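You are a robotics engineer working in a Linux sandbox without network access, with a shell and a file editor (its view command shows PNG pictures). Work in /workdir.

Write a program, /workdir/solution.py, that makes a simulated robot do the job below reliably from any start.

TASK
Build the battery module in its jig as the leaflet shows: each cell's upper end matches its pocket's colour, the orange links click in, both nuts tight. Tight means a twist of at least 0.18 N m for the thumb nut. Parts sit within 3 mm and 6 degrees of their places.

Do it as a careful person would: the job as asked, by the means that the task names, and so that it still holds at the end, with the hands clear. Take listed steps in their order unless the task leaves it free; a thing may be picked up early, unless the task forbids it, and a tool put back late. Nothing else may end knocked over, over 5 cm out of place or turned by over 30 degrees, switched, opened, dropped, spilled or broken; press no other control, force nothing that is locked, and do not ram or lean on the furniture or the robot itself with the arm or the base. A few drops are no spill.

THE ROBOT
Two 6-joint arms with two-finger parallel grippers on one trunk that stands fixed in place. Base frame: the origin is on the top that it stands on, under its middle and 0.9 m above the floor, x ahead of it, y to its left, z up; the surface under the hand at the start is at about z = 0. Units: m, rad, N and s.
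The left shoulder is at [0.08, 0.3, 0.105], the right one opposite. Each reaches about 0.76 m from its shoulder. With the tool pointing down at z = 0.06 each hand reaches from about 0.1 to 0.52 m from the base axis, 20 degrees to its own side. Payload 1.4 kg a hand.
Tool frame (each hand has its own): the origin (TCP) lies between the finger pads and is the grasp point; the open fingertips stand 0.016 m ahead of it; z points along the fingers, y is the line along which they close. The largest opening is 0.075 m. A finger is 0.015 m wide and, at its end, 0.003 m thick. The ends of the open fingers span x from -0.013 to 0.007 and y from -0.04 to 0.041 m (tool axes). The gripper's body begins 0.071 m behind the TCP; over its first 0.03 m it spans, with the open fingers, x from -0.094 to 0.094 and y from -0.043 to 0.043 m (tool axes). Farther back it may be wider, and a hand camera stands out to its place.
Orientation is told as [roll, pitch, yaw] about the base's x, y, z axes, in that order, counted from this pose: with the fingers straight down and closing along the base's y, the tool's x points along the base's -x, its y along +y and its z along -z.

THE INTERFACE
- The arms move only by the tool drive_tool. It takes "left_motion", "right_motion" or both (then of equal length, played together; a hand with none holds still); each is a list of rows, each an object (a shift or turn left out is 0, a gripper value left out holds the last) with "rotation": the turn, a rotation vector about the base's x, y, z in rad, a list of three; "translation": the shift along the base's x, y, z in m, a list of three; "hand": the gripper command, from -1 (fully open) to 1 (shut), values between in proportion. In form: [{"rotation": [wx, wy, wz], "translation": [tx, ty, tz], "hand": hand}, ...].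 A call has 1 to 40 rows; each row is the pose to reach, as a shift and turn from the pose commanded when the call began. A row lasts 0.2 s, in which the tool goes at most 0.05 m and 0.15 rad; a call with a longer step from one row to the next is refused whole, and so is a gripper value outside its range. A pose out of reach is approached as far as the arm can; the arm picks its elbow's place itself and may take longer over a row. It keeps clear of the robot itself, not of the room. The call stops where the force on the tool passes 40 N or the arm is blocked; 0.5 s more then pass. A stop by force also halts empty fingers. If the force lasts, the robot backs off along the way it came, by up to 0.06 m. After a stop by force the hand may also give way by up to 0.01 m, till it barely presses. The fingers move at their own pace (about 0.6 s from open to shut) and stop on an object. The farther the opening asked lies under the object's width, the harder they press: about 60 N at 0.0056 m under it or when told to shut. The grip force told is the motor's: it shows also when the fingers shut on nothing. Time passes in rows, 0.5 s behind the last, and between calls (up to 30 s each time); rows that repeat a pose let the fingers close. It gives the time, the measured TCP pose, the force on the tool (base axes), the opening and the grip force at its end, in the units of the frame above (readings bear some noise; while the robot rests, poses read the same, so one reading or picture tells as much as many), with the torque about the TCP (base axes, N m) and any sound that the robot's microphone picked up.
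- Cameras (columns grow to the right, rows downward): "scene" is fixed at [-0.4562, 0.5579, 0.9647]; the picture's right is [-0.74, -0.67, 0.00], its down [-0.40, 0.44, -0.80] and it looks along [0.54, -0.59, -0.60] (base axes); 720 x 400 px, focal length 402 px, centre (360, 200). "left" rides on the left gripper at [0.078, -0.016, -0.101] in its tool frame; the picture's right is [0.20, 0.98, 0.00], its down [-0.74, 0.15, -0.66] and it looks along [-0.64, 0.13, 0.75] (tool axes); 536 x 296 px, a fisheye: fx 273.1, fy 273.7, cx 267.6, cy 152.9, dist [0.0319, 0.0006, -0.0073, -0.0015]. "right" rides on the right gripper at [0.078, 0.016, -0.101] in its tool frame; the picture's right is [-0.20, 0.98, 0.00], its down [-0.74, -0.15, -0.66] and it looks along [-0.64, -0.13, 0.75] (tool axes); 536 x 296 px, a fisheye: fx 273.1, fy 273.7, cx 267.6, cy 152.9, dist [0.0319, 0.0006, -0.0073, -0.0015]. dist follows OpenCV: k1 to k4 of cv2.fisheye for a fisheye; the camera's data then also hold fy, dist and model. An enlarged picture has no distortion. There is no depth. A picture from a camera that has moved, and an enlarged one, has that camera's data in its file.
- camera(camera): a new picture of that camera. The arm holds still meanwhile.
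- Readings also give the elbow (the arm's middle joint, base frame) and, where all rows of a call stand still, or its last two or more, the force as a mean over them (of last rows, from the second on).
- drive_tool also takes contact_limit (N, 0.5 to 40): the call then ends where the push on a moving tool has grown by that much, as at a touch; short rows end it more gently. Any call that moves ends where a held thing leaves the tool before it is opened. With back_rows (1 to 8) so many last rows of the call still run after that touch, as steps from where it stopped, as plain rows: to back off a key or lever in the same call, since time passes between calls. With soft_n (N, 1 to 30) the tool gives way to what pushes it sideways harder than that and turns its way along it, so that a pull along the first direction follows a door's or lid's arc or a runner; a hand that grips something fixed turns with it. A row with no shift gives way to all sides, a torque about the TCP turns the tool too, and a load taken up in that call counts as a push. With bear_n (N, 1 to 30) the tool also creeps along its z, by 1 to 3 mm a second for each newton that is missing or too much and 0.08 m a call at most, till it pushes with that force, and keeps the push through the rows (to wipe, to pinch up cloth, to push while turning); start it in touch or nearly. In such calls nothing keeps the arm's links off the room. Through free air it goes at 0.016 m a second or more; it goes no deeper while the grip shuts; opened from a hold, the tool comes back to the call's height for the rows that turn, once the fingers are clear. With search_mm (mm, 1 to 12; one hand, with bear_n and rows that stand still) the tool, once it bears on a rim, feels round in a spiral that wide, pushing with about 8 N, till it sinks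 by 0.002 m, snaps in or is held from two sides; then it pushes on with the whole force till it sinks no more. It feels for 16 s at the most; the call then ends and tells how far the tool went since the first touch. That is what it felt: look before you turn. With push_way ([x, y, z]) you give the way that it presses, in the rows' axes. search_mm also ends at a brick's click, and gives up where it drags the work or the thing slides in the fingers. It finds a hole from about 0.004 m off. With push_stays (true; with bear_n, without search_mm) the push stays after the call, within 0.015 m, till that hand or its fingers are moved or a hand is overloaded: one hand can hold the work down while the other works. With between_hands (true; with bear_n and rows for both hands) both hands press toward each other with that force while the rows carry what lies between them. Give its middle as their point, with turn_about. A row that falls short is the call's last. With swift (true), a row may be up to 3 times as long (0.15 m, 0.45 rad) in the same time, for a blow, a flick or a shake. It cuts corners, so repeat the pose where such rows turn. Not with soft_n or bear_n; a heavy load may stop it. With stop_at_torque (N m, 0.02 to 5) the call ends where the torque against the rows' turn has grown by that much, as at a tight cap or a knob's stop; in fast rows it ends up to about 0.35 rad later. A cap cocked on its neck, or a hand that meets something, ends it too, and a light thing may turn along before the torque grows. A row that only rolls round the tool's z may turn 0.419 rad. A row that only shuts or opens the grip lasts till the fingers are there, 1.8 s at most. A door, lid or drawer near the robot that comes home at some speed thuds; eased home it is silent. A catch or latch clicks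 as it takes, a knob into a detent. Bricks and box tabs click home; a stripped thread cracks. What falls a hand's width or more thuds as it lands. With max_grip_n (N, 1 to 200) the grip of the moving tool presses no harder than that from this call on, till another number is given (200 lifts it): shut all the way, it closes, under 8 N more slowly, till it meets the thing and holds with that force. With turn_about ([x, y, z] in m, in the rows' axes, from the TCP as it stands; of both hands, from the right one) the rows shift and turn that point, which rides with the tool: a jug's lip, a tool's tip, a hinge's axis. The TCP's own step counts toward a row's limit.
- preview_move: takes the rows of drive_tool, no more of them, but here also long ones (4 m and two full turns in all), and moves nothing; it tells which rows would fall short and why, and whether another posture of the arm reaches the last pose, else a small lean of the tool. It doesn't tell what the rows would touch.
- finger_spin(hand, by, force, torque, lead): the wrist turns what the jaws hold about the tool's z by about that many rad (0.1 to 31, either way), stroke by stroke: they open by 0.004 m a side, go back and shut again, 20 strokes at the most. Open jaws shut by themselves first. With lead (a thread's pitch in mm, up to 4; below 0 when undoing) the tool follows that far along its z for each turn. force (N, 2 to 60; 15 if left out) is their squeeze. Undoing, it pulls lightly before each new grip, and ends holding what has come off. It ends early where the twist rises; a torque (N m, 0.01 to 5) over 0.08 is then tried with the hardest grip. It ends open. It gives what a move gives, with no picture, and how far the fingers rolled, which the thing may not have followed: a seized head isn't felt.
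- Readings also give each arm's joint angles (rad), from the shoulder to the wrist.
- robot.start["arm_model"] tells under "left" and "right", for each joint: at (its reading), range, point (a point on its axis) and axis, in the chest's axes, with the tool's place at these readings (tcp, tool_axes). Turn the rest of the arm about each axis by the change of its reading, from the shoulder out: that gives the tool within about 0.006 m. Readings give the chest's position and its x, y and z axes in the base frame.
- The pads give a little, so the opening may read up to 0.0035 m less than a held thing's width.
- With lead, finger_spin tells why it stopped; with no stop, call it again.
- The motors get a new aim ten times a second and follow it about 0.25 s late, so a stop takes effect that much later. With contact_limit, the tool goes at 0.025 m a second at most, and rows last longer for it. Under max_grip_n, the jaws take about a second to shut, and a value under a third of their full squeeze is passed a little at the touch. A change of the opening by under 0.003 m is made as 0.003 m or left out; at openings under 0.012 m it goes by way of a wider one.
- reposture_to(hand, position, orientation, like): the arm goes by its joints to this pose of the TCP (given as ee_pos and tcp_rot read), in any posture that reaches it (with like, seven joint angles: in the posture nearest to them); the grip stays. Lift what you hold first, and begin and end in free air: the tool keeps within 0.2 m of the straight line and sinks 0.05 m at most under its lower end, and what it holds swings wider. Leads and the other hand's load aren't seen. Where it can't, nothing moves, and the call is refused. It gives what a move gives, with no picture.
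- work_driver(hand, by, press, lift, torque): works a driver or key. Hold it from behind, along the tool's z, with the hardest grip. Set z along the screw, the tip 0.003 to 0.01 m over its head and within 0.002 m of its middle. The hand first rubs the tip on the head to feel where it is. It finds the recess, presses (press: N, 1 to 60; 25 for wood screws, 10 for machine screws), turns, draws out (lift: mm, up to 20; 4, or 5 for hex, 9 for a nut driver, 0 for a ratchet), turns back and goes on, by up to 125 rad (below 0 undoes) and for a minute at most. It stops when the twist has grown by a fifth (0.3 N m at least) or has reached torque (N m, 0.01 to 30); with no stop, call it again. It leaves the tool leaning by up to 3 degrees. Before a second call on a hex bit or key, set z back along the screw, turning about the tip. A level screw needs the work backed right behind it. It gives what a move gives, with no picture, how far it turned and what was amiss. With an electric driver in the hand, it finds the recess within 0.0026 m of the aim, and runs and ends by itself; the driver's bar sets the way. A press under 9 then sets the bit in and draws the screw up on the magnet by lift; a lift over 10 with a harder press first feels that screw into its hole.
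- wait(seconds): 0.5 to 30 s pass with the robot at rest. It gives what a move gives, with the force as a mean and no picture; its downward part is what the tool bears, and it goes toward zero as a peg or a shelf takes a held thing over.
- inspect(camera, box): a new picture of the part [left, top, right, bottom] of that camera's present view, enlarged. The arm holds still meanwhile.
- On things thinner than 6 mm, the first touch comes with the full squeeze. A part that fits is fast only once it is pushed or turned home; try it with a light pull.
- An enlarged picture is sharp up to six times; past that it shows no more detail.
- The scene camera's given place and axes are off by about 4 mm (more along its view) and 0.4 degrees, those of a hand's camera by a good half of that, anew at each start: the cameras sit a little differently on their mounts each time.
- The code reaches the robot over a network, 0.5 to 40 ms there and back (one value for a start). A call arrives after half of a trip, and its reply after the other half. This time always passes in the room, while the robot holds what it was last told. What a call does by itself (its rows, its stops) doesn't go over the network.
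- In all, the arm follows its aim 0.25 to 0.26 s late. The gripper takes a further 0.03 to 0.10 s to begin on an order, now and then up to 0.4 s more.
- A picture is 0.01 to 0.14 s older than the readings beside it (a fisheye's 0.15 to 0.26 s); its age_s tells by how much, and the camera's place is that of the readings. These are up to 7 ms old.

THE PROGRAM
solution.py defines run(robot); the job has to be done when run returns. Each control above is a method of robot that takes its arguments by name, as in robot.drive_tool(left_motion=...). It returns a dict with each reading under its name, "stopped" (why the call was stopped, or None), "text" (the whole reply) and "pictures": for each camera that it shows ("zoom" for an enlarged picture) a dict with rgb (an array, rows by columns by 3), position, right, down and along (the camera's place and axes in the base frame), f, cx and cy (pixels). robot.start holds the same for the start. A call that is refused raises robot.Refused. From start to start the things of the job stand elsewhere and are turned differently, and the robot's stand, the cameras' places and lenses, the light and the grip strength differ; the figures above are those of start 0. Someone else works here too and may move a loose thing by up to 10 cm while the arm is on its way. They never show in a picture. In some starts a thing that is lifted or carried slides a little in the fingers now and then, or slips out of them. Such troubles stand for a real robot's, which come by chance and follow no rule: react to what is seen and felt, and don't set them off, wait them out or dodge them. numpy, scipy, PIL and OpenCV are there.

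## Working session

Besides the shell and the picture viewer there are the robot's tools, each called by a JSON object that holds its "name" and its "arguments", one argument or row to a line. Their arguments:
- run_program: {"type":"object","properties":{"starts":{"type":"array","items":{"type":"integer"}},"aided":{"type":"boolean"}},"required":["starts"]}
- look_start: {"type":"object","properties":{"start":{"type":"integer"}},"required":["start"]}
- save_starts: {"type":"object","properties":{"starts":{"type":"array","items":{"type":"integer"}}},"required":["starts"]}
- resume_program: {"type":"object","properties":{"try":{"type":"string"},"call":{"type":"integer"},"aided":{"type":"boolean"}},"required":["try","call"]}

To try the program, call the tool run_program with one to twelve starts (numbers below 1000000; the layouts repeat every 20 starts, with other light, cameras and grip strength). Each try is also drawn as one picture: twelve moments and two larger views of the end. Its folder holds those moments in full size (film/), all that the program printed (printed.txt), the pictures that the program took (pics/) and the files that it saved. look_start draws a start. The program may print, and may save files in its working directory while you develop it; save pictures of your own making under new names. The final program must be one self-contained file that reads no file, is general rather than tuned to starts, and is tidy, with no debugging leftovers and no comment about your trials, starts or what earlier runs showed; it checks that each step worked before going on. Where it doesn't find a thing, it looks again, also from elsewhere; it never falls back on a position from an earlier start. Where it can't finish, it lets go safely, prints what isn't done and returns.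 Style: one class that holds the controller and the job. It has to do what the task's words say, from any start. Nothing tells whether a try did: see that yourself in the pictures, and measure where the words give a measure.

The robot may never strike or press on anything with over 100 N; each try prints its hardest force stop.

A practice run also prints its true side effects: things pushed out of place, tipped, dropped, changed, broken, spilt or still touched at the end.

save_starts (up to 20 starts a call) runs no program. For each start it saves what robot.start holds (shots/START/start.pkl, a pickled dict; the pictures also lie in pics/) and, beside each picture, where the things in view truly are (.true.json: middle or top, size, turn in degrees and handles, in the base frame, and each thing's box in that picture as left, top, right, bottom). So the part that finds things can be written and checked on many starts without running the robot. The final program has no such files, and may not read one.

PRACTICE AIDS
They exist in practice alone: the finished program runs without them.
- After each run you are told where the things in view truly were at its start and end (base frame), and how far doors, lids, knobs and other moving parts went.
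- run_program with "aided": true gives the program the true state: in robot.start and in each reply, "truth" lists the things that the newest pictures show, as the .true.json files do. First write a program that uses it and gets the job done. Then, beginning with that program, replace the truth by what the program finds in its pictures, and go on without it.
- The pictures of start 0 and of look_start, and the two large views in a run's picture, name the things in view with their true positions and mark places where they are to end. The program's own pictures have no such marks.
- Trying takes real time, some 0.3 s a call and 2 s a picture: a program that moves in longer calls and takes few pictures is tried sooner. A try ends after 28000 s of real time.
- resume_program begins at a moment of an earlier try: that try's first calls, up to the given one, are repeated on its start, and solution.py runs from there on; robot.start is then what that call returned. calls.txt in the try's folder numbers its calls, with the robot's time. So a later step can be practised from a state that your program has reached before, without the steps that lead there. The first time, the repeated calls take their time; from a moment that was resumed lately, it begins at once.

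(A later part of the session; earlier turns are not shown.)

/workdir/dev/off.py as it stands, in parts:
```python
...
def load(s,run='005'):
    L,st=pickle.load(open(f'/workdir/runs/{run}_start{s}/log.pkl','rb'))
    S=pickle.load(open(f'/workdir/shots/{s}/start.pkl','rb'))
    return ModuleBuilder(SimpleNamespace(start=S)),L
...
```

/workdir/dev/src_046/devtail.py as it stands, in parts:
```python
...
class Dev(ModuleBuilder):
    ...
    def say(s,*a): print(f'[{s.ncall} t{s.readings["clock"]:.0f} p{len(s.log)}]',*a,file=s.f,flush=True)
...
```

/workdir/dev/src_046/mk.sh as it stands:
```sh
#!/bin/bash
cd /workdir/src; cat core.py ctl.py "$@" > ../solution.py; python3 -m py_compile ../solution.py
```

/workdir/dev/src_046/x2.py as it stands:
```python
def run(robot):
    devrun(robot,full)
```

{"name": "run_program", "arguments": {
  "starts": [161,162,163,164,165,166,167,168,169,170,171,172]
}}

```text
start 161: the program ran to its end; ended at 1558 s after 1048 calls; force stops 0; side effects: none; picture: runs/046_start161/film.png
truly, at the start (base frame, m): module cell middle [0.284, 0.401, 0.045], turned -90.0 degrees; module cell middle [0.284, 0.329, 0.045], turned -90.0 degrees; module cell middle [0.284, 0.365, 0.045], turned -90.0 degrees; module cell middle [0.284, 0.293, 0.045], turned -90.0 degrees; module cell middle [0.284, 0.257, 0.045], turned -90.0 degrees; module cell middle [0.328, 0.401, 0.045], turned -90.0 degrees; module cell middle [0.328, 0.329, 0.045], turned -90.0 degrees; module cell middle [0.328, 0.365, 0.045], turned -90.0 degrees; module cell middle [0.328, 0.293, 0.045], turned -90.0 degrees; module cell middle [0.328, 0.257, 0.045], turned -90.0 degrees; upper cell holder middle [0.356, 0.127, 0.018], turned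 -90.0 degrees; protection board middle [0.386, 0.329, 0.023], turned -90.0 degrees; module lid middle [0.382, -0.214, 0.026], turned -90.0 degrees; cell link middle [0.286, -0.132, 0.019], turned -90.0 degrees; cell link middle [0.286, -0.17, 0.019], turned -90.0 degrees; cell link middle [0.286, -0.208, 0.019], turned -90.0 degrees
truly, at the end (base frame, m): module cell middle [0.273, 0.155, 0.05], turned -90.0 degrees; module cell middle [0.273, 0.072, 0.05], turned -120.0 degrees; module cell middle [0.272, 0.099, 0.05], turned -45.0 degrees; module cell middle [0.24, 0.155, 0.05], turned -90.0 degrees; module cell middle [0.239, 0.072, 0.05], turned -32.0 degrees; module cell middle [0.273, 0.183, 0.05], turned -90.0 degrees; module cell middle [0.24, 0.184, 0.05], turned -90.0 degrees; module cell middle [0.272, 0.128, 0.05], turned -90.0 degrees; module cell middle [0.24, 0.127, 0.05], turned -90.0 degrees; module cell middle [0.24, 0.099, 0.05], turned 0.0 degrees; upper cell holder middle [0.257, 0.128, 0.08], turned -90.0 degrees; protection board middle [0.256, 0.128, 0.097], turned -90.0 degrees; module lid middle [0.257, 0.128, 0.099], turned -90.0 degrees; thumb nut middle [0.256, 0.045, 0.119], turned 171.0 degrees; wheel hub bearing middle [0.32, -0.47, 0.041], slid to 0.0 (shut 0.0, open 0.007); wheel hub middle [0.32, -0.47, 0.019], turned 0.0 degrees
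truly, parts that move: wheel hub bearing slides from 0 (shut) to 7 (open) mm: 0 at the start, 0 to 0 on the way, 0 at the end
The module is built and both nuts are tight.

start 162: the program ran to its end; ended at 1558 s after 1045 calls; force stops 0; side effects: none; picture: runs/046_start162/film.png
truly, at the start (base frame, m): module cell middle [0.284, 0.401, 0.045], turned -90.0 degrees; module cell middle [0.284, 0.329, 0.045], turned -90.0 degrees; module cell middle [0.284, 0.365, 0.045], turned -90.0 degrees; module cell middle [0.284, 0.293, 0.045], turned -90.0 degrees; module cell middle [0.284, 0.257, 0.045], turned -90.0 degrees; module cell middle [0.328, 0.401, 0.045], turned -90.0 degrees; module cell middle [0.328, 0.329, 0.045], turned -90.0 degrees; module cell middle [0.328, 0.365, 0.045], turned -90.0 degrees; module cell middle [0.328, 0.293, 0.045], turned -90.0 degrees; module cell middle [0.328, 0.257, 0.045], turned -90.0 degrees; upper cell holder middle [0.356, 0.127, 0.018], turned -90.0 degrees; protection board middle [0.386, 0.329, 0.023], turned -90.0 degrees; module lid middle [0.382, -0.214, 0.026], turned -90.0 degrees; cell link middle [0.286, -0.132, 0.019], turned -90.0 degrees; cell link middle [0.286, -0.17, 0.019], turned -90.0 degrees; cell link middle [0.286, -0.208, 0.019], turned -90.0 degrees
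truly, at the end (base frame, m): module cell middle [0.273, 0.155, 0.05], turned -90.0 degrees; module cell middle [0.272, 0.072, 0.05], turned -120.0 degrees; module cell middle [0.271, 0.099, 0.05], turned -45.0 degrees; module cell middle [0.239, 0.156, 0.05], turned -91.0 degrees; module cell middle [0.239, 0.072, 0.05], turned -87.0 degrees; module cell middle [0.273, 0.184, 0.05], turned -90.0 degrees; module cell middle [0.24, 0.184, 0.05], turned -90.0 degrees; module cell middle [0.273, 0.128, 0.05], turned -90.0 degrees; module cell middle [0.239, 0.127, 0.05], turned -90.0 degrees; module cell middle [0.24, 0.099, 0.05], turned 1.0 degrees; upper cell holder middle [0.255, 0.127, 0.08], turned -90.0 degrees; protection board middle [0.255, 0.127, 0.097], turned -90.0 degrees; module lid middle [0.256, 0.127, 0.099], turned -90.0 degrees; thumb nut middle [0.256, 0.045, 0.119], turned -95.0 degrees; wheel hub bearing middle [0.32, -0.47, 0.041], slid to 0.0 (shut 0.0, open 0.007); wheel hub middle [0.32, -0.47, 0.019], turned 0.0 degrees
truly, parts that move: wheel hub bearing slides from 0 (shut) to 7 (open) mm: 0 at the start, 0 to 0 on the way, 0 at the end
The module is built and both nuts are tight.

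start 163: the program ran to its end; ended at 1621 s after 1100 calls; force stops 0; side effects: none; picture: runs/046_start163/film.png
truly, at the start (base frame, m): module cell middle [0.284, 0.401, 0.045], turned -90.0 degrees; module cell middle [0.284, 0.329, 0.045], turned -90.0 degrees; module cell middle [0.284, 0.365, 0.045], turned -90.0 degrees; module cell middle [0.284, 0.293, 0.045], turned -90.0 degrees; module cell middle [0.284, 0.257, 0.045], turned -90.0 degrees; module cell middle [0.328, 0.401, 0.045], turned -90.0 degrees; module cell middle [0.328, 0.329, 0.045], turned -90.0 degrees; module cell middle [0.328, 0.365, 0.045], turned -90.0 degrees; module cell middle [0.328, 0.293, 0.045], turned -90.0 degrees; module cell middle [0.328, 0.257, 0.045], turned -90.0 degrees; upper cell holder middle [0.356, 0.127, 0.018], turned -90.0 degrees; protection board middle [0.386, 0.329, 0.023], turned -90.0 degrees; module lid middle [0.382, -0.214, 0.026], turned -90.0 degrees; cell link middle [0.286, -0.132, 0.019], turned -90.0 degrees; cell link middle [0.286, -0.17, 0.019], turned -90.0 degrees; cell link middle [0.286, -0.208, 0.019], turned -90.0 degrees
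truly, at the end (base frame, m): module cell middle [0.273, 0.155, 0.05], turned -90.0 degrees; module cell middle [0.272, 0.07, 0.05], turned -1.0 degrees; module cell middle [0.272, 0.099, 0.05], turned -45.0 degrees; module cell middle [0.239, 0.155, 0.05], turned -94.0 degrees; module cell middle [0.239, 0.071, 0.05], turned -90.0 degrees; module cell middle [0.272, 0.183, 0.05], turned -91.0 degrees; module cell middle [0.24, 0.183, 0.05], turned -91.0 degrees; module cell middle [0.273, 0.127, 0.05], turned -90.0 degrees; module cell middle [0.239, 0.127, 0.05], turned -90.0 degrees; module cell middle [0.239, 0.099, 0.05], turned -15.0 degrees; upper cell holder middle [0.256, 0.126, 0.08], turned -90.0 degrees; protection board middle [0.256, 0.126, 0.097], turned -90.0 degrees; module lid middle [0.256, 0.127, 0.099], turned -90.0 degrees; thumb nut middle [0.256, 0.045, 0.119], turned -91.0 degrees; wheel hub bearing middle [0.32, -0.47, 0.041], slid to 0.0 (shut 0.0, open 0.007); wheel hub middle [0.32, -0.47, 0.019], turned 0.0 degrees
truly, parts that move: wheel hub bearing slides from 0 (shut) to 7 (open) mm: 0 at the start, 0 to 0 on the way, 0 at the end
The module is built and both nuts are tight.

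start 164: the program ran to its end; ended at 1565 s after 1055 calls; force stops 0; side effects: none; picture: runs/046_start164/film.png
truly, at the start (base frame, m): module cell middle [0.284, 0.401, 0.045], turned -90.0 degrees; module cell middle [0.284, 0.329, 0.045], turned -90.0 degrees; module cell middle [0.284, 0.365, 0.045], turned -90.0 degrees; module cell middle [0.284, 0.293, 0.045], turned -90.0 degrees; module cell middle [0.284, 0.257, 0.045], turned -90.0 degrees; module cell middle [0.328, 0.401, 0.045], turned -90.0 degrees; module cell middle [0.328, 0.329, 0.045], turned -90.0 degrees; module cell middle [0.328, 0.365, 0.045], turned -90.0 degrees; module cell middle [0.328, 0.293, 0.045], turned -90.0 degrees; module cell middle [0.328, 0.257, 0.045], turned -90.0 degrees; upper cell holder middle [0.356, 0.127, 0.018], turned -90.0 degrees; protection board middle [0.386, 0.329, 0.023], turned -90.0 degrees; module lid middle [0.382, -0.214, 0.026], turned -90.0 degrees; cell link middle [0.286, -0.132, 0.019], turned -90.0 degrees; cell link middle [0.286, -0.17, 0.019], turned -90.0 degrees; cell link middle [0.286, -0.208, 0.019], turned -90.0 degrees
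truly, at the end (base frame, m): module cell middle [0.272, 0.155, 0.05], turned -104.0 degrees; module cell middle [0.272, 0.072, 0.05], turned -121.0 degrees; module cell middle [0.272, 0.099, 0.05], turned -46.0 degrees; module cell middle [0.24, 0.155, 0.05], turned -89.0 degrees; module cell middle [0.239, 0.072, 0.05], turned -90.0 degrees; module cell middle [0.273, 0.184, 0.05], turned -89.0 degrees; module cell middle [0.239, 0.184, 0.05], turned -91.0 degrees; module cell middle [0.273, 0.128, 0.05], turned -90.0 degrees; module cell middle [0.239, 0.128, 0.05], turned -91.0 degrees; module cell middle [0.24, 0.099, 0.05], turned -165.0 degrees; upper cell holder middle [0.255, 0.128, 0.08], turned -90.0 degrees; protection board middle [0.256, 0.127, 0.097], turned -90.0 degrees; module lid middle [0.256, 0.127, 0.099], turned -90.0 degrees; thumb nut middle [0.256, 0.045, 0.119], turned -85.0 degrees; wheel hub bearing middle [0.32, -0.47, 0.041], slid to 0.0 (shut 0.0, open 0.007); wheel hub middle [0.32, -0.47, 0.019], turned 0.0 degrees
truly, parts that move: wheel hub bearing slides from 0 (shut) to 7 (open) mm: 0 at the start, 0 to 0 on the way, 0 at the end
The module is built and both nuts are tight.

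start 165: the program ran to its end; ended at 1577 s after 1078 calls; force stops 0; side effects: none; picture: runs/046_start165/film.png
truly, at the start (base frame, m): module cell middle [0.284, 0.401, 0.045], turned -90.0 degrees; module cell middle [0.284, 0.329, 0.045], turned -90.0 degrees; module cell middle [0.284, 0.365, 0.045], turned -90.0 degrees; module cell middle [0.284, 0.293, 0.045], turned -90.0 degrees; module cell middle [0.284, 0.257, 0.045], turned -90.0 degrees; module cell middle [0.328, 0.401, 0.045], turned -90.0 degrees; module cell middle [0.328, 0.329, 0.045], turned -90.0 degrees; module cell middle [0.328, 0.365, 0.045], turned -90.0 degrees; module cell middle [0.328, 0.293, 0.045], turned -90.0 degrees; module cell middle [0.328, 0.257, 0.045], turned -90.0 degrees; upper cell holder middle [0.356, 0.127, 0.018], turned -90.0 degrees; protection board middle [0.386, 0.329, 0.023], turned -90.0 degrees; module lid middle [0.382, -0.214, 0.026], turned -90.0 degrees; cell link middle [0.286, -0.132, 0.019], turned -90.0 degrees; cell link middle [0.286, -0.17, 0.019], turned -90.0 degrees; cell link middle [0.286, -0.208, 0.019], turned -90.0 degrees
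truly, at the end (base frame, m): module cell middle [0.273, 0.154, 0.05], turned -66.0 degrees; module cell middle [0.273, 0.071, 0.05], turned -121.0 degrees; module cell middle [0.273, 0.099, 0.05], turned -47.0 degrees; module cell middle [0.24, 0.154, 0.05], turned -93.0 degrees; module cell middle [0.24, 0.071, 0.05], turned -94.0 degrees; module cell middle [0.273, 0.183, 0.05], turned -91.0 degrees; module cell middle [0.24, 0.183, 0.05], turned -92.0 degrees; module cell middle [0.273, 0.127, 0.05], turned -91.0 degrees; module cell middle [0.24, 0.127, 0.05], turned -91.0 degrees; module cell middle [0.24, 0.099, 0.05], turned -74.0 degrees; upper cell holder middle [0.256, 0.127, 0.08], turned -90.0 degrees; protection board middle [0.256, 0.128, 0.097], turned -90.0 degrees; module lid middle [0.256, 0.127, 0.099], turned -90.0 degrees; thumb nut middle [0.256, 0.045, 0.119], turned -87.0 degrees; wheel hub bearing middle [0.32, -0.47, 0.041], slid to 0.0 (shut 0.0, open 0.007); wheel hub middle [0.32, -0.47, 0.019], turned 0.0 degrees
truly, parts that move: wheel hub bearing slides from 0 (shut) to 7 (open) mm: 0 at the start, 0 to 0 on the way, 0 at the end
The module is built and both nuts are tight.

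start 166: the program ran to its end; ended at 1537 s after 999 calls; force stops 0; side effects: none; picture: runs/046_start166/film.png
truly, at the start (base frame, m): module cell middle [0.284, 0.401, 0.045], turned -90.0 degrees; module cell middle [0.284, 0.329, 0.045], turned -90.0 degrees; module cell middle [0.284, 0.365, 0.045], turned -90.0 degrees; module cell middle [0.284, 0.293, 0.045], turned -90.0 degrees; module cell middle [0.284, 0.257, 0.045], turned -90.0 degrees; module cell middle [0.328, 0.401, 0.045], turned -90.0 degrees; module cell middle [0.328, 0.329, 0.045], turned -90.0 degrees; module cell middle [0.328, 0.365, 0.045], turned -90.0 degrees; module cell middle [0.328, 0.293, 0.045], turned -90.0 degrees; module cell middle [0.328, 0.257, 0.045], turned -90.0 degrees; upper cell holder middle [0.356, 0.127, 0.018], turned -90.0 degrees; protection board middle [0.386, 0.329, 0.023], turned -90.0 degrees; module lid middle [0.382, -0.214, 0.026], turned -90.0 degrees; cell link middle [0.286, -0.132, 0.019], turned -90.0 degrees; cell link middle [0.286, -0.17, 0.019], turned -90.0 degrees; cell link middle [0.286, -0.208, 0.019], turned -90.0 degrees
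truly, at the end (base frame, m): module cell middle [0.273, 0.155, 0.05], turned -90.0 degrees; module cell middle [0.273, 0.071, 0.05], turned -121.0 degrees; module cell middle [0.273, 0.099, 0.05], turned -46.0 degrees; module cell middle [0.24, 0.155, 0.05], turned -92.0 degrees; module cell middle [0.239, 0.072, 0.05], turned -29.0 degrees; module cell middle [0.273, 0.183, 0.05], turned -91.0 degrees; module cell middle [0.24, 0.183, 0.05], turned -90.0 degrees; module cell middle [0.273, 0.127, 0.05], turned -90.0 degrees; module cell middle [0.24, 0.127, 0.05], turned -91.0 degrees; module cell middle [0.239, 0.099, 0.05], turned -76.0 degrees; upper cell holder middle [0.256, 0.128, 0.08], turned -90.0 degrees; protection board middle [0.255, 0.127, 0.097], turned -90.0 degrees; module lid middle [0.256, 0.127, 0.099], turned -90.0 degrees; thumb nut middle [0.256, 0.045, 0.119], turned 172.0 degrees; wheel hub bearing middle [0.32, -0.47, 0.041], slid to 0.0 (shut 0.0, open 0.007); wheel hub middle [0.32, -0.47, 0.019], turned 0.0 degrees
truly, parts that move: wheel hub bearing slides from 0 (shut) to 7 (open) mm: 0 at the start, 0 to 0 on the way, 0 at the end
The module is built and both nuts are tight.

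start 167: the program ran to its end; ended at 1552 s after 1022 calls; force stops 0; side effects: none; picture: runs/046_start167/film.png
truly, at the start (base frame, m): module cell middle [0.284, 0.401, 0.045], turned -90.0 degrees; module cell middle [0.284, 0.329, 0.045], turned -90.0 degrees; module cell middle [0.284, 0.365, 0.045], turned -90.0 degrees; module cell middle [0.284, 0.293, 0.045], turned -90.0 degrees; module cell middle [0.284, 0.257, 0.045], turned -90.0 degrees; module cell middle [0.328, 0.401, 0.045], turned -90.0 degrees; module cell middle [0.328, 0.329, 0.045], turned -90.0 degrees; module cell middle [0.328, 0.365, 0.045], turned -90.0 degrees; module cell middle [0.328, 0.293, 0.045], turned -90.0 degrees; module cell middle [0.328, 0.257, 0.045], turned -90.0 degrees; upper cell holder middle [0.356, 0.127, 0.018], turned -90.0 degrees; protection board middle [0.386, 0.329, 0.023], turned -90.0 degrees; module lid middle [0.382, -0.214, 0.026], turned -90.0 degrees; cell link middle [0.286, -0.132, 0.019], turned -90.0 degrees; cell link middle [0.286, -0.17, 0.019], turned -90.0 degrees; cell link middle [0.286, -0.208, 0.019], turned -90.0 degrees
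truly, at the end (base frame, m): module cell middle [0.272, 0.156, 0.05], turned -90.0 degrees; module cell middle [0.272, 0.071, 0.05], turned -119.0 degrees; module cell middle [0.271, 0.099, 0.05], turned -45.0 degrees; module cell middle [0.239, 0.156, 0.05], turned -91.0 degrees; module cell middle [0.239, 0.071, 0.05], turned -80.0 degrees; module cell middle [0.273, 0.184, 0.05], turned -91.0 degrees; module cell middle [0.24, 0.183, 0.05], turned -91.0 degrees; module cell middle [0.273, 0.128, 0.05], turned -92.0 degrees; module cell middle [0.239, 0.127, 0.05], turned -90.0 degrees; module cell middle [0.239, 0.1, 0.05], turned -75.0 degrees; upper cell holder middle [0.256, 0.128, 0.08], turned -90.0 degrees; protection board middle [0.255, 0.127, 0.097], turned -90.0 degrees; module lid middle [0.256, 0.128, 0.099], turned -91.0 degrees; thumb nut middle [0.256, 0.045, 0.119], turned -71.0 degrees; wheel hub bearing middle [0.32, -0.47, 0.041], slid to 0.0 (shut 0.0, open 0.007); wheel hub middle [0.32, -0.47, 0.019], turned 0.0 degrees
truly, parts that move: wheel hub bearing slides from 0 (shut) to 7 (open) mm: 0 at the start, 0 to 0 on the way, 0 at the end
The module is built and both nuts are tight.

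start 168: the program ran to its end; ended at 1556 s after 1031 calls; force stops 0; side effects: none; picture: runs/046_start168/film.png
truly, at the start (base frame, m): module cell middle [0.284, 0.401, 0.045], turned -90.0 degrees; module cell middle [0.284, 0.329, 0.045], turned -90.0 degrees; module cell middle [0.284, 0.365, 0.045], turned -90.0 degrees; module cell middle [0.284, 0.293, 0.045], turned -90.0 degrees; module cell middle [0.284, 0.257, 0.045], turned -90.0 degrees; module cell middle [0.328, 0.401, 0.045], turned -90.0 degrees; module cell middle [0.328, 0.329, 0.045], turned -90.0 degrees; module cell middle [0.328, 0.365, 0.045], turned -90.0 degrees; module cell middle [0.328, 0.293, 0.045], turned -90.0 degrees; module cell middle [0.328, 0.257, 0.045], turned -90.0 degrees; upper cell holder middle [0.356, 0.127, 0.018], turned -90.0 degrees; protection board middle [0.386, 0.329, 0.023], turned -90.0 degrees; module lid middle [0.382, -0.214, 0.026], turned -90.0 degrees; cell link middle [0.286, -0.132, 0.019], turned -90.0 degrees; cell link middle [0.286, -0.17, 0.019], turned -90.0 degrees; cell link middle [0.286, -0.208, 0.019], turned -90.0 degrees
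truly, at the end (base frame, m): module cell middle [0.273, 0.155, 0.05], turned -90.0 degrees; module cell middle [0.273, 0.071, 0.05], turned -120.0 degrees; module cell middle [0.272, 0.099, 0.05], turned -44.0 degrees; module cell middle [0.24, 0.155, 0.05], turned -90.0 degrees; module cell middle [0.239, 0.071, 0.05], turned -89.0 degrees; module cell middle [0.272, 0.183, 0.05], turned -87.0 degrees; module cell middle [0.239, 0.183, 0.05], turned -92.0 degrees; module cell middle [0.272, 0.127, 0.05], turned -90.0 degrees; module cell middle [0.24, 0.127, 0.05], turned -91.0 degrees; module cell middle [0.239, 0.099, 0.05], turned 0.0 degrees; upper cell holder middle [0.256, 0.127, 0.08], turned -90.0 degrees; protection board middle [0.256, 0.126, 0.097], turned -90.0 degrees; module lid middle [0.256, 0.126, 0.099], turned -90.0 degrees; thumb nut middle [0.256, 0.045, 0.119], turned -175.0 degrees; wheel hub bearing middle [0.32, -0.47, 0.041], slid to 0.0 (shut 0.0, open 0.007); wheel hub middle [0.32, -0.47, 0.019], turned 0.0 degrees
truly, parts that move: wheel hub bearing slides from 0 (shut) to 7 (open) mm: 0 at the start, 0 to 0 on the way, 0 at the end
The module is built and both nuts are tight.

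start 169: the program ran to its end; ended at 1602 s after 1058 calls; force stops 0; side effects: none; picture: runs/046_start169/film.png
truly, at the start (base frame, m): module cell middle [0.284, 0.401, 0.045], turned -90.0 degrees; module cell middle [0.284, 0.329, 0.045], turned -90.0 degrees; module cell middle [0.284, 0.365, 0.045], turned -90.0 degrees; module cell middle [0.284, 0.293, 0.045], turned -90.0 degrees; module cell middle [0.284, 0.257, 0.045], turned -90.0 degrees; module cell middle [0.328, 0.401, 0.045], turned -90.0 degrees; module cell middle [0.328, 0.329, 0.045], turned -90.0 degrees; module cell middle [0.328, 0.365, 0.045], turned -90.0 degrees; module cell middle [0.328, 0.293, 0.045], turned -90.0 degrees; module cell middle [0.328, 0.257, 0.045], turned -90.0 degrees; upper cell holder middle [0.356, 0.127, 0.018], turned -90.0 degrees; protection board middle [0.386, 0.329, 0.023], turned -90.0 degrees; module lid middle [0.382, -0.214, 0.026], turned -90.0 degrees; cell link middle [0.286, -0.132, 0.019], turned -90.0 degrees; cell link middle [0.286, -0.17, 0.019], turned -90.0 degrees; cell link middle [0.286, -0.208, 0.019], turned -90.0 degrees
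truly, at the end (base frame, m): module cell middle [0.273, 0.155, 0.05], turned -90.0 degrees; module cell middle [0.272, 0.071, 0.05], turned -121.0 degrees; module cell middle [0.272, 0.099, 0.05], turned -45.0 degrees; module cell middle [0.24, 0.155, 0.05], turned -91.0 degrees; module cell middle [0.239, 0.071, 0.05], turned -87.0 degrees; module cell middle [0.273, 0.183, 0.05], turned -91.0 degrees; module cell middle [0.24, 0.183, 0.05], turned -90.0 degrees; module cell middle [0.273, 0.127, 0.05], turned -91.0 degrees; module cell middle [0.239, 0.127, 0.05], turned -91.0 degrees; module cell middle [0.24, 0.098, 0.05], turned -77.0 degrees; upper cell holder middle [0.256, 0.127, 0.08], turned -90.0 degrees; protection board middle [0.255, 0.126, 0.097], turned -90.0 degrees; module lid middle [0.255, 0.126, 0.099], turned -90.0 degrees; thumb nut middle [0.256, 0.045, 0.119], turned -75.0 degrees; wheel hub bearing middle [0.32, -0.47, 0.041], slid to 0.0 (shut 0.0, open 0.007); wheel hub middle [0.32, -0.47, 0.019], turned 0.0 degrees
truly, parts that move: wheel hub bearing slides from 0 (shut) to 7 (open) mm: 0 at the start, 0 to 0 on the way, 0 at the end
The module is built and both nuts are tight.

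start 170: the program ran to its end; ended at 1489 s after 971 calls; force stops 0; side effects: none; picture: runs/046_start170/film.png
truly, at the start (base frame, m): module cell middle [0.284, 0.401, 0.045], turned -90.0 degrees; module cell middle [0.284, 0.329, 0.045], turned -90.0 degrees; module cell middle [0.284, 0.365, 0.045], turned -90.0 degrees; module cell middle [0.284, 0.293, 0.045], turned -90.0 degrees; module cell middle [0.284, 0.257, 0.045], turned -90.0 degrees; module cell middle [0.328, 0.401, 0.045], turned -90.0 degrees; module cell middle [0.328, 0.329, 0.045], turned -90.0 degrees; module cell middle [0.328, 0.365, 0.045], turned -90.0 degrees; module cell middle [0.328, 0.293, 0.045], turned -90.0 degrees; module cell middle [0.328, 0.257, 0.045], turned -90.0 degrees; upper cell holder middle [0.356, 0.127, 0.018], turned -90.0 degrees; protection board middle [0.386, 0.329, 0.023], turned -90.0 degrees; module lid middle [0.382, -0.214, 0.026], turned -90.0 degrees; cell link middle [0.286, -0.132, 0.019], turned -90.0 degrees; cell link middle [0.286, -0.17, 0.019], turned -90.0 degrees; cell link middle [0.286, -0.208, 0.019], turned -90.0 degrees
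truly, at the end (base frame, m): module cell middle [0.273, 0.155, 0.05], turned -90.0 degrees; module cell middle [0.272, 0.072, 0.05], turned -120.0 degrees; module cell middle [0.273, 0.099, 0.05], turned -45.0 degrees; module cell middle [0.24, 0.155, 0.05], turned -89.0 degrees; module cell middle [0.24, 0.072, 0.05], turned -89.0 degrees; module cell middle [0.273, 0.184, 0.05], turned -91.0 degrees; module cell middle [0.24, 0.184, 0.05], turned -90.0 degrees; module cell middle [0.273, 0.128, 0.05], turned -90.0 degrees; module cell middle [0.24, 0.128, 0.05], turned -90.0 degrees; module cell middle [0.24, 0.099, 0.05], turned 1.0 degrees; upper cell holder middle [0.256, 0.128, 0.08], turned -90.0 degrees; protection board middle [0.256, 0.128, 0.097], turned -90.0 degrees; module lid middle [0.256, 0.126, 0.099], turned -90.0 degrees; thumb nut middle [0.256, 0.045, 0.119], turned -87.0 degrees; thumb nut middle [0.256, 0.209, 0.119], turned -88.0 degrees; wheel hub bearing middle [0.32, -0.47, 0.041], slid to 0.0 (shut 0.0, open 0.007)
truly, parts that move: wheel hub bearing slides from 0 (shut) to 7 (open) mm: 0 at the start, 0 to 0 on the way, 0 at the end
The module is built and both nuts are tight.

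start 171: the program ran to its end; ended at 1479 s after 976 calls; force stops 0; side effects: none; picture: runs/046_start171/film.png
truly, at the start (base frame, m): module cell middle [0.284, 0.401, 0.045], turned -90.0 degrees; module cell middle [0.284, 0.329, 0.045], turned -90.0 degrees; module cell middle [0.284, 0.365, 0.045], turned -90.0 degrees; module cell middle [0.284, 0.293, 0.045], turned -90.0 degrees; module cell middle [0.284, 0.257, 0.045], turned -90.0 degrees; module cell middle [0.328, 0.401, 0.045], turned -90.0 degrees; module cell middle [0.328, 0.329, 0.045], turned -90.0 degrees; module cell middle [0.328, 0.365, 0.045], turned -90.0 degrees; module cell middle [0.328, 0.293, 0.045], turned -90.0 degrees; module cell middle [0.328, 0.257, 0.045], turned -90.0 degrees; upper cell holder middle [0.356, 0.127, 0.018], turned -90.0 degrees; protection board middle [0.386, 0.329, 0.023], turned -90.0 degrees; module lid middle [0.382, -0.214, 0.026], turned -90.0 degrees; cell link middle [0.286, -0.132, 0.019], turned -90.0 degrees; cell link middle [0.286, -0.17, 0.019], turned -90.0 degrees; cell link middle [0.286, -0.208, 0.019], turned -90.0 degrees
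truly, at the end (base frame, m): module cell middle [0.273, 0.155, 0.05], turned -89.0 degrees; module cell middle [0.272, 0.071, 0.05], turned -119.0 degrees; module cell middle [0.273, 0.099, 0.05], turned -45.0 degrees; module cell middle [0.24, 0.155, 0.05], turned -91.0 degrees; module cell middle [0.24, 0.071, 0.05], turned -89.0 degrees; module cell middle [0.273, 0.183, 0.05], turned -89.0 degrees; module cell middle [0.24, 0.183, 0.05], turned -90.0 degrees; module cell middle [0.273, 0.127, 0.05], turned -90.0 degrees; module cell middle [0.24, 0.127, 0.05], turned -90.0 degrees; module cell middle [0.24, 0.099, 0.05], turned 0.0 degrees; upper cell holder middle [0.256, 0.127, 0.08], turned -90.0 degrees; protection board middle [0.255, 0.126, 0.097], turned -90.0 degrees; module lid middle [0.256, 0.126, 0.099], turned -90.0 degrees; thumb nut middle [0.256, 0.045, 0.119], turned -71.0 degrees; wheel hub bearing middle [0.32, -0.47, 0.041], slid to 0.0 (shut 0.0, open 0.007); wheel hub middle [0.32, -0.47, 0.019], turned 0.0 degrees
truly, parts that move: wheel hub bearing slides from 0 (shut) to 7 (open) mm: 0 at the start, 0 to 0 on the way, 0 at the end
The module is built and both nuts are tight.

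start 172: the program ran to its end; ended at 1531 s after 999 calls; force stops 0; side effects: none; picture: runs/046_start172/film.png
truly, at the start (base frame, m): module cell middle [0.284, 0.401, 0.045], turned -90.0 degrees; module cell middle [0.284, 0.329, 0.045], turned -90.0 degrees; module cell middle [0.284, 0.365, 0.045], turned -90.0 degrees; module cell middle [0.284, 0.293, 0.045], turned -90.0 degrees; module cell middle [0.284, 0.257, 0.045], turned -90.0 degrees; module cell middle [0.328, 0.401, 0.045], turned -90.0 degrees; module cell middle [0.328, 0.329, 0.045], turned -90.0 degrees; module cell middle [0.328, 0.365, 0.045], turned -90.0 degrees; module cell middle [0.328, 0.293, 0.045], turned -90.0 degrees; module cell middle [0.328, 0.257, 0.045], turned -90.0 degrees; upper cell holder middle [0.356, 0.127, 0.018], turned -90.0 degrees; protection board middle [0.386, 0.329, 0.023], turned -90.0 degrees; module lid middle [0.382, -0.214, 0.026], turned -90.0 degrees; cell link middle [0.286, -0.132, 0.019], turned -90.0 degrees; cell link middle [0.286, -0.17, 0.019], turned -90.0 degrees; cell link middle [0.286, -0.208, 0.019], turned -90.0 degrees
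truly, at the end (base frame, m): module cell middle [0.273, 0.156, 0.05], turned -90.0 degrees; module cell middle [0.273, 0.072, 0.05], turned -119.0 degrees; module cell middle [0.272, 0.1, 0.05], turned -45.0 degrees; module cell middle [0.24, 0.155, 0.05], turned -88.0 degrees; module cell middle [0.239, 0.072, 0.05], turned -88.0 degrees; module cell middle [0.273, 0.184, 0.05], turned -89.0 degrees; module cell middle [0.24, 0.184, 0.05], turned -90.0 degrees; module cell middle [0.273, 0.127, 0.05], turned -90.0 degrees; module cell middle [0.24, 0.128, 0.05], turned -90.0 degrees; module cell middle [0.239, 0.1, 0.05], turned -75.0 degrees; upper cell holder middle [0.256, 0.128, 0.08], turned -90.0 degrees; protection board middle [0.256, 0.127, 0.097], turned -90.0 degrees; module lid middle [0.256, 0.127, 0.099], turned -90.0 degrees; thumb nut middle [0.256, 0.045, 0.119], turned -177.0 degrees; thumb nut middle [0.256, 0.209, 0.119], turned -175.0 degrees; wheel hub bearing middle [0.32, -0.47, 0.041], slid to 0.0 (shut 0.0, open 0.007)
truly, parts that move: wheel hub bearing slides from 0 (shut) to 7 (open) mm: 0 at the start, 0 to 0 on the way, 0 at the end
The module is built and both nuts are tight.
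```

```bash
cd /workdir; cp solution.py dev/clean_046.py; ls runs/046_start161 runs/046_start161/film; ls runs/046_start161/pics | tail -4; tail -5 runs/046_start161/calls.txt | cut -c1-300; for s in $(seq 161 172); do echo -n "$s snaps $(grep -c snap runs/046_start$s/calls.txt) left $(grep -c 'left the tool' runs/046_start$s/calls.txt) thud $(grep -c thud runs/046_start$s/calls.txt); "; done; cat dev/pics.py
```

```text
runs/046_start161:
calls.txt
film
film.png
pics
printed.txt
solution.py

runs/046_start161/film:
00_0s.png
01_48s.png
02_95s.png
03_152s.png
04_237s.png
05_363s.png
06_557s.png
07_690s.png
08_851s.png
09_1050s.png
10_1296s.png
11_1558s.png
995_zoom.json
995_zoom.png
998_zoom.json
998_zoom.png
1044 1550.9 s drive_tool
1045 1552.0 s drive_tool
1046 1553.5 s drive_tool
1047 1554.7 s drive_tool
1048 1558.4 s drive_tool
161 snaps 0 left 0 thud 0; 162 snaps 0 left 0 thud 0; 163 snaps 0 left 0 thud 0; 164 snaps 0 left 0 thud 0; 165 snaps 0 left 0 thud 0; 166 snaps 0 left 0 thud 0; 167 snaps 0 left 0 thud 0; 168 snaps 0 left 0 thud 0; 169 snaps 0 left 0 thud 0; 170 snaps 0 left 0 thud 0; 171 snaps 0 left 0 thud 0; 172 snaps 0 left 0 thud 0; import cv2,sys,glob,numpy as np
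run,cols,w=sys.argv[1],int(sys.argv[2]),int(sys.argv[3]);ims=[]
for n in sys.argv[4:]:
    im=cv2.imread(glob.glob(f'/workdir/runs/{run}*/pics/{int(n):03d}_zoom.png')[0]);im=cv2.resize(im,(w,int(w*im.shape[0]/im.shape[1])),interpolation=cv2.INTER_AREA)
    cv2.putText(im,n,(4,16),0,.6,(0,255,0),2);ims.append(im)
ims+=[0*ims[0]]*(-len(ims)%cols)
cv2.imwrite('/tmp/m.png',np.vstack([np.hstack(ims[i:i+cols]) for i in range(0,len(ims),cols)]))
```

View /workdir/runs/046_start163/film.png

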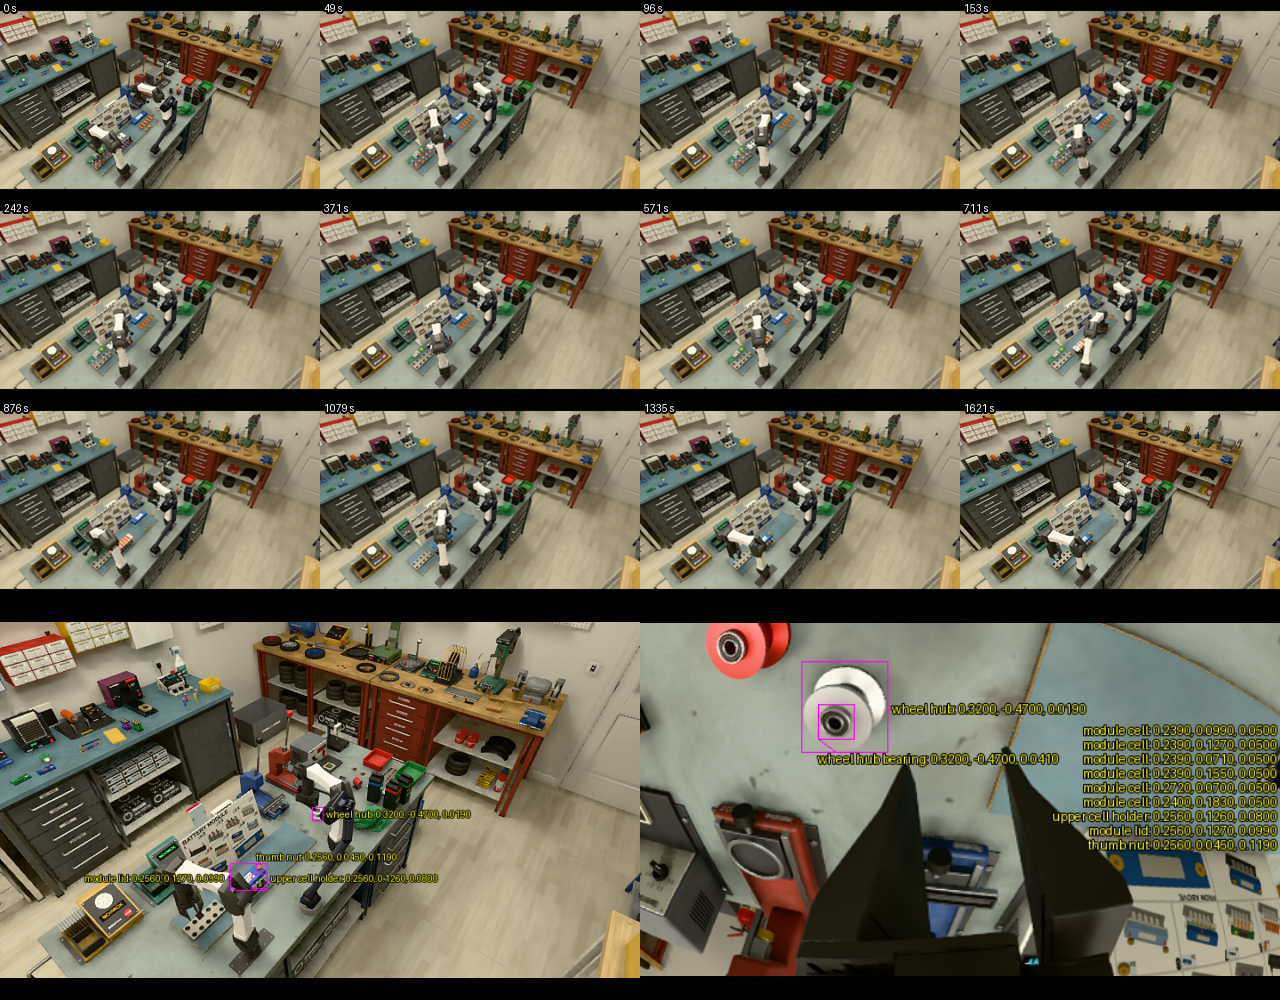

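```bash
cd /workdir; cat > dev/check.py <<'EOF'
import cv2,sys,glob,json,numpy as np
rows=[]
for d in [x for a in sys.argv[1:] for x in sorted(glob.glob(f'/workdir/runs/{a}*'))]:
    fs=sorted(glob.glob(d+'/pics/*_zoom.png'),key=lambda f:int(f.split('/')[-1].split('_')[0]));J=[json.load(open(f[:-3]+'json')) for f in fs]
    def img(i):
        return cv2.imread(fs[i]) 
    def frac(i,lo,hi):
        h=cv2.cvtColor(cv2.resize(img(i),(134,134)),cv2.COLOR_BGR2HSV)[:85,25:100];return ((h[...,0]>=lo)&(h[...,0]<=hi)&(h[...,1]>110)&(h[...,2]>70)).mean()
    pos=np.array([j['position'] for j in J]);al=np.array([j['along'] for j in J]);n=np.array([int(f.split('/')[-1].split('_')[0]) for f in fs])
    st=[i for i in range(len(fs)) if abs(pos[i,2]-.250)<.014 and abs(pos[i,1]-.205)<.022 and al[i,1]<-.5 and n[i]>250 and abs(pos[i,0]-.25)<.05]
    a=st[0];c=max(st,key=lambda i:frac(i,5,17));g=max(st,key=lambda i:frac(i,50,90))
    nuts=[i for i in range(len(fs)) if n[i]>n[-1]-160];k=len(fs)-1
    b=max(nuts,key=lambda i:i if np.linalg.norm(pos[i]-pos[k])>.1 else -1)
    ims=[]
    for i in (a,c,g,b,k):
        im=cv2.resize(img(i),(160,160),interpolation=cv2.INTER_AREA);cv2.putText(im,f'{d[-3:]}:{n[i]}',(2,12),0,.4,(0,255,0),1);ims.append(im)
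    rows.append(np.hstack(ims))
rows+=[0*rows[0]]*(len(rows)%2)
cv2.imwrite('/tmp/m.png',np.vstack([np.hstack(rows[i:i+2]) for i in range(0,len(rows),2)]))
EOF
python3 dev/check.py 046_
```

```text
(no output)
```

View /tmp/m.png

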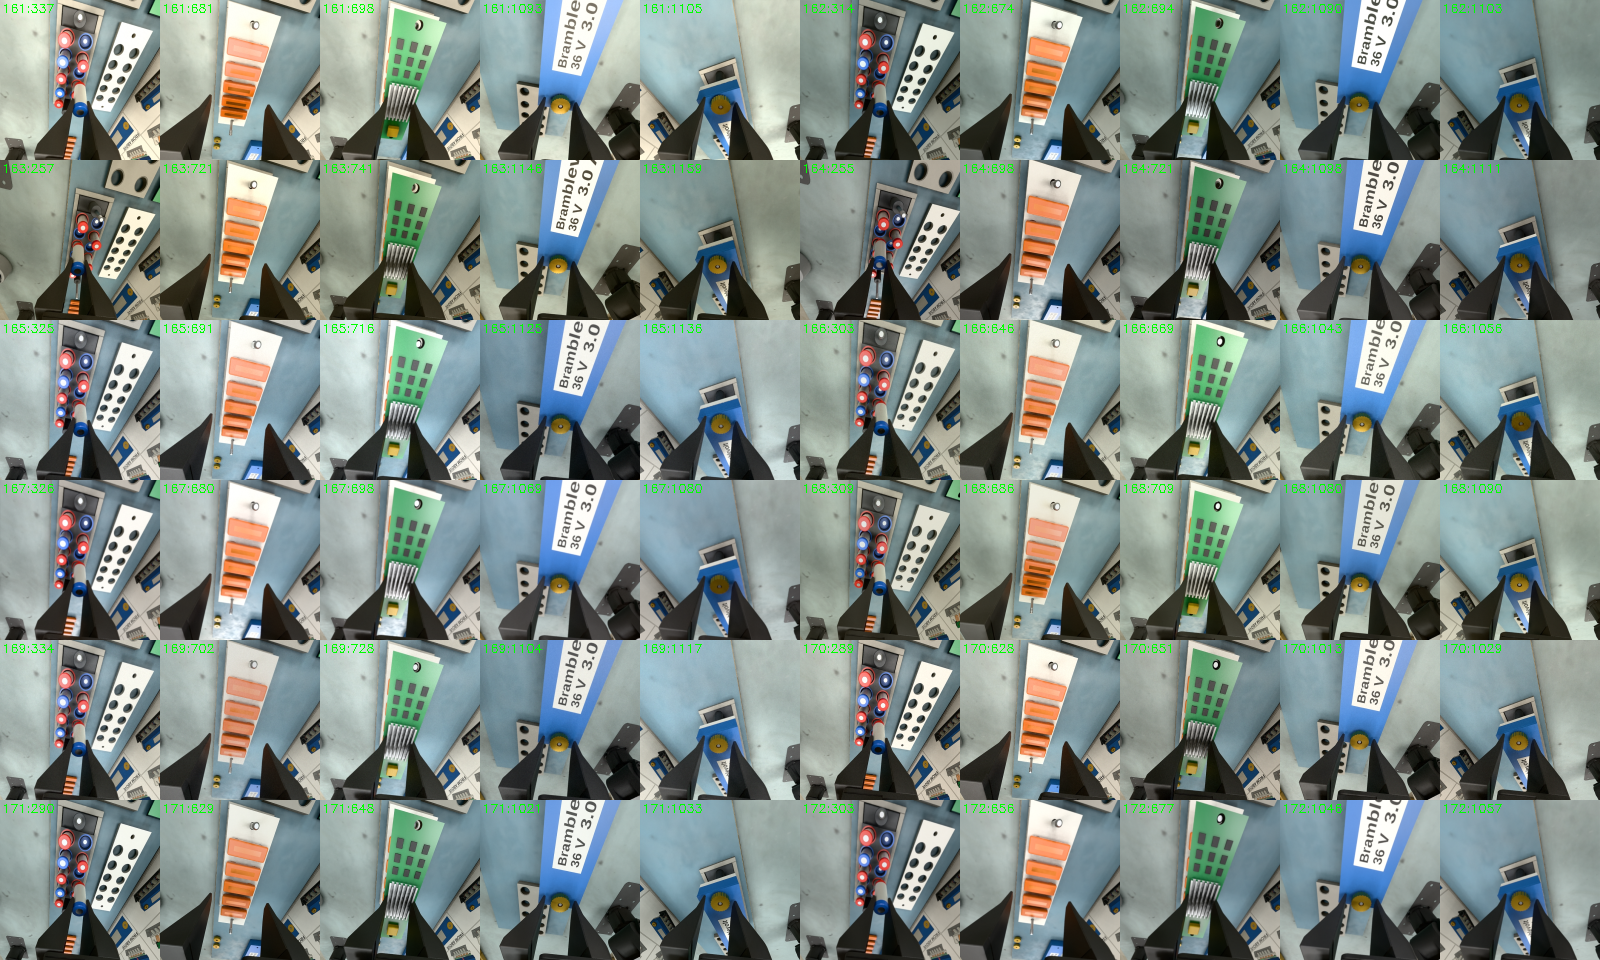

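```bash
cd /workdir/src; ./mk.sh job.py devtail.py x2.py; sed -n 57,78p devtail.py | cut -c1-260; sed -n 108,116p devtail.py | cut -c1-260; cat > ../dev/margins.py <<'EOF'
import re,sys,glob,collections,numpy as np
for d in [x for a in sys.argv[1:] for x in sorted(glob.glob(f'/workdir/runs/{a}*'))]:
    L=open(d+'/dev.txt').read().split('\n');C=collections.Counter();sh=collections.defaultdict(list);stage='cell';F=0;tw=[];last=[]
    for l in L:
        m=re.search(r'<< (\w+) False',l)
        if m and m[1] not in('recover',): C[stage+':'+m[1]]+=1
        if 'LOWER False' in l: C[stage+':lower']+=1
        if 'DROPPED' in l: C[stage+':DROP']+=1
        if 'heard' in l: C[re.search(r"heard: ([\w ,]+)",l)[1]]+=1
        if 'out of reach' in l: C['reach']+=1
        if 'stopped in' in l: C['stop']+=1
        m=re.search(r'>> take \w+ (.*)',l)
        if m: stage=m[1].split()[-1]
        m=re.search(r'fit (gauge|track|refine_base) (\d+) ([\d.]+)',l)
        if m: sh[stage[:4]+m[1][0]].append(float(m[3]))
        m=re.search(r' F \[(.*?)\]',l)
        if m: F=max(F,np.linalg.norm([float(x) for x in m[1].split(',')]))
        if 'TWIST' in l: tw.append(l.split('TWIST')[1].strip())
    print(d.split('/')[-1][4:],L[-2].split()[0][1:],f'F{F:.0f}',dict(C),'low',{k:(min(v),round(float(np.median(v)),2)) for k,v in sh.items() if min(v)<.68},*tw)
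EOF
python3 ../dev/margins.py 039_ | cut -c1-500
```

```text
def _wrap(name):
    def w(s,*a,**k):
        old=s.tag;s.tag=name;s.say('>>',name,*[getattr(getattr(x,'kind',x),'name',x if isinstance(x,str) else '') for x in a if not callable(x) and not isinstance(x,np.ndarray)])
        r=getattr(ModuleBuilder,name)(s,*a,**k);s.say('<<',name,r if isinstance(r,(bool,np.bool_)) else '');s.tag=old;return r
    setattr(Dev,name,w)
for _n in 'prepare survey take insert_cell shift thread insert_link tighten set_down press_link study_module let_go'.split():
    if hasattr(ModuleBuilder,_n):_wrap(_n)
_fit=fit;DEV=[None]
def fit(view,look,guess,freedom,*a):
    r=_fit(view,look,guess,freedom,*a);import sys
    who=sys._getframe(1).f_code.co_name
    if who=='<genexpr>':who=sys._getframe(2).f_code.co_name
    if DEV[0] and who not in('find_parts','calibrate_mount') and not(who=='gauge' and sys._getframe(1).f_code.co_name=='<genexpr>'):
        d=gap(guess,r.pose);DEV[0].say('  fit',who,r.count,round(r.share,2),'d',d[:3].round(1),(d[3:]/DEG).round(1));DEV[0].fits.append((len(DEV[0].log)-1,who,apply(r.pose,look(apply(inverse(r.pose),view.camera[:3,3]))[:,:3]).astype(np.float32)))
    return r
RESUME=None;MAXCALLS=1700
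def devrun(robot,steps):
    b=Dev(robot);b.fits=[];DEV[0]=b;t=time.process_time()
    if RESUME:b.restore('/workdir/runs/'+RESUME)
    try:steps(b)
    except Exception:print(traceback.format_exc().strip().split('\n')[-1][:150]);b.say(traceback.format_exc())
    pickle.dump((b.fits,b.moves),open('fits.pkl','wb'));print('cpu',round(time.process_time()-t),'pics',len(b.log))
            except Exception: b.say(traceback.format_exc());raise
            audit(b,n)
            if n!='prepare': b.checkpoint('survey' if n=='find_kit' else n)
        return go
    for n in names: setattr(b,n,staged(n,getattr(b,n)))
    b.build()
def _lower(s,place,*a):
    r=ModuleBuilder.lower(s,place,*a);s.say('LOWER',r,s.arms[s.main].held and (s.arms[s.main].held.kind.name,round(s.held_height()-place[2,3],1)));return r
Dev.lower=_lower
start1 1027 F24 {'cell:lower': 1, 'link:take': 1, 'snap': 5, 'lid:DROP': 1} low {'cellg': (0.14, 0.9), 'cellr': (0.59, 0.93), 'linkt': (0.0, 0.94)}
start154 1001 F24 {'snap': 5} low {'cellr': (0.6, 0.96)}
start156 1058 F22 {'cell:DROP': 2, 'snap': 5} low {'cellr': (0.66, 0.95)}
start159 1045 F25 {'cell:lower': 1, 'snap': 5, 'board:DROP': 1} low {'cellr': (0.67, 0.98)}
```

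```bash
cd /workdir/src; cat >> devtail.py <<'EOF'
_tighten=Dev.tighten
def _tw(s,*a,**k):
    r=_tighten(s,*a,**k);s.say('TWIST',f"{s.twists[-1]-np.median(s.twists[:18]):.2f}" if s.twists else '-');return r
Dev.tighten=_tw
EOF
./mk.sh job.py devtail.py x2.py
```

```text
(no output)
```

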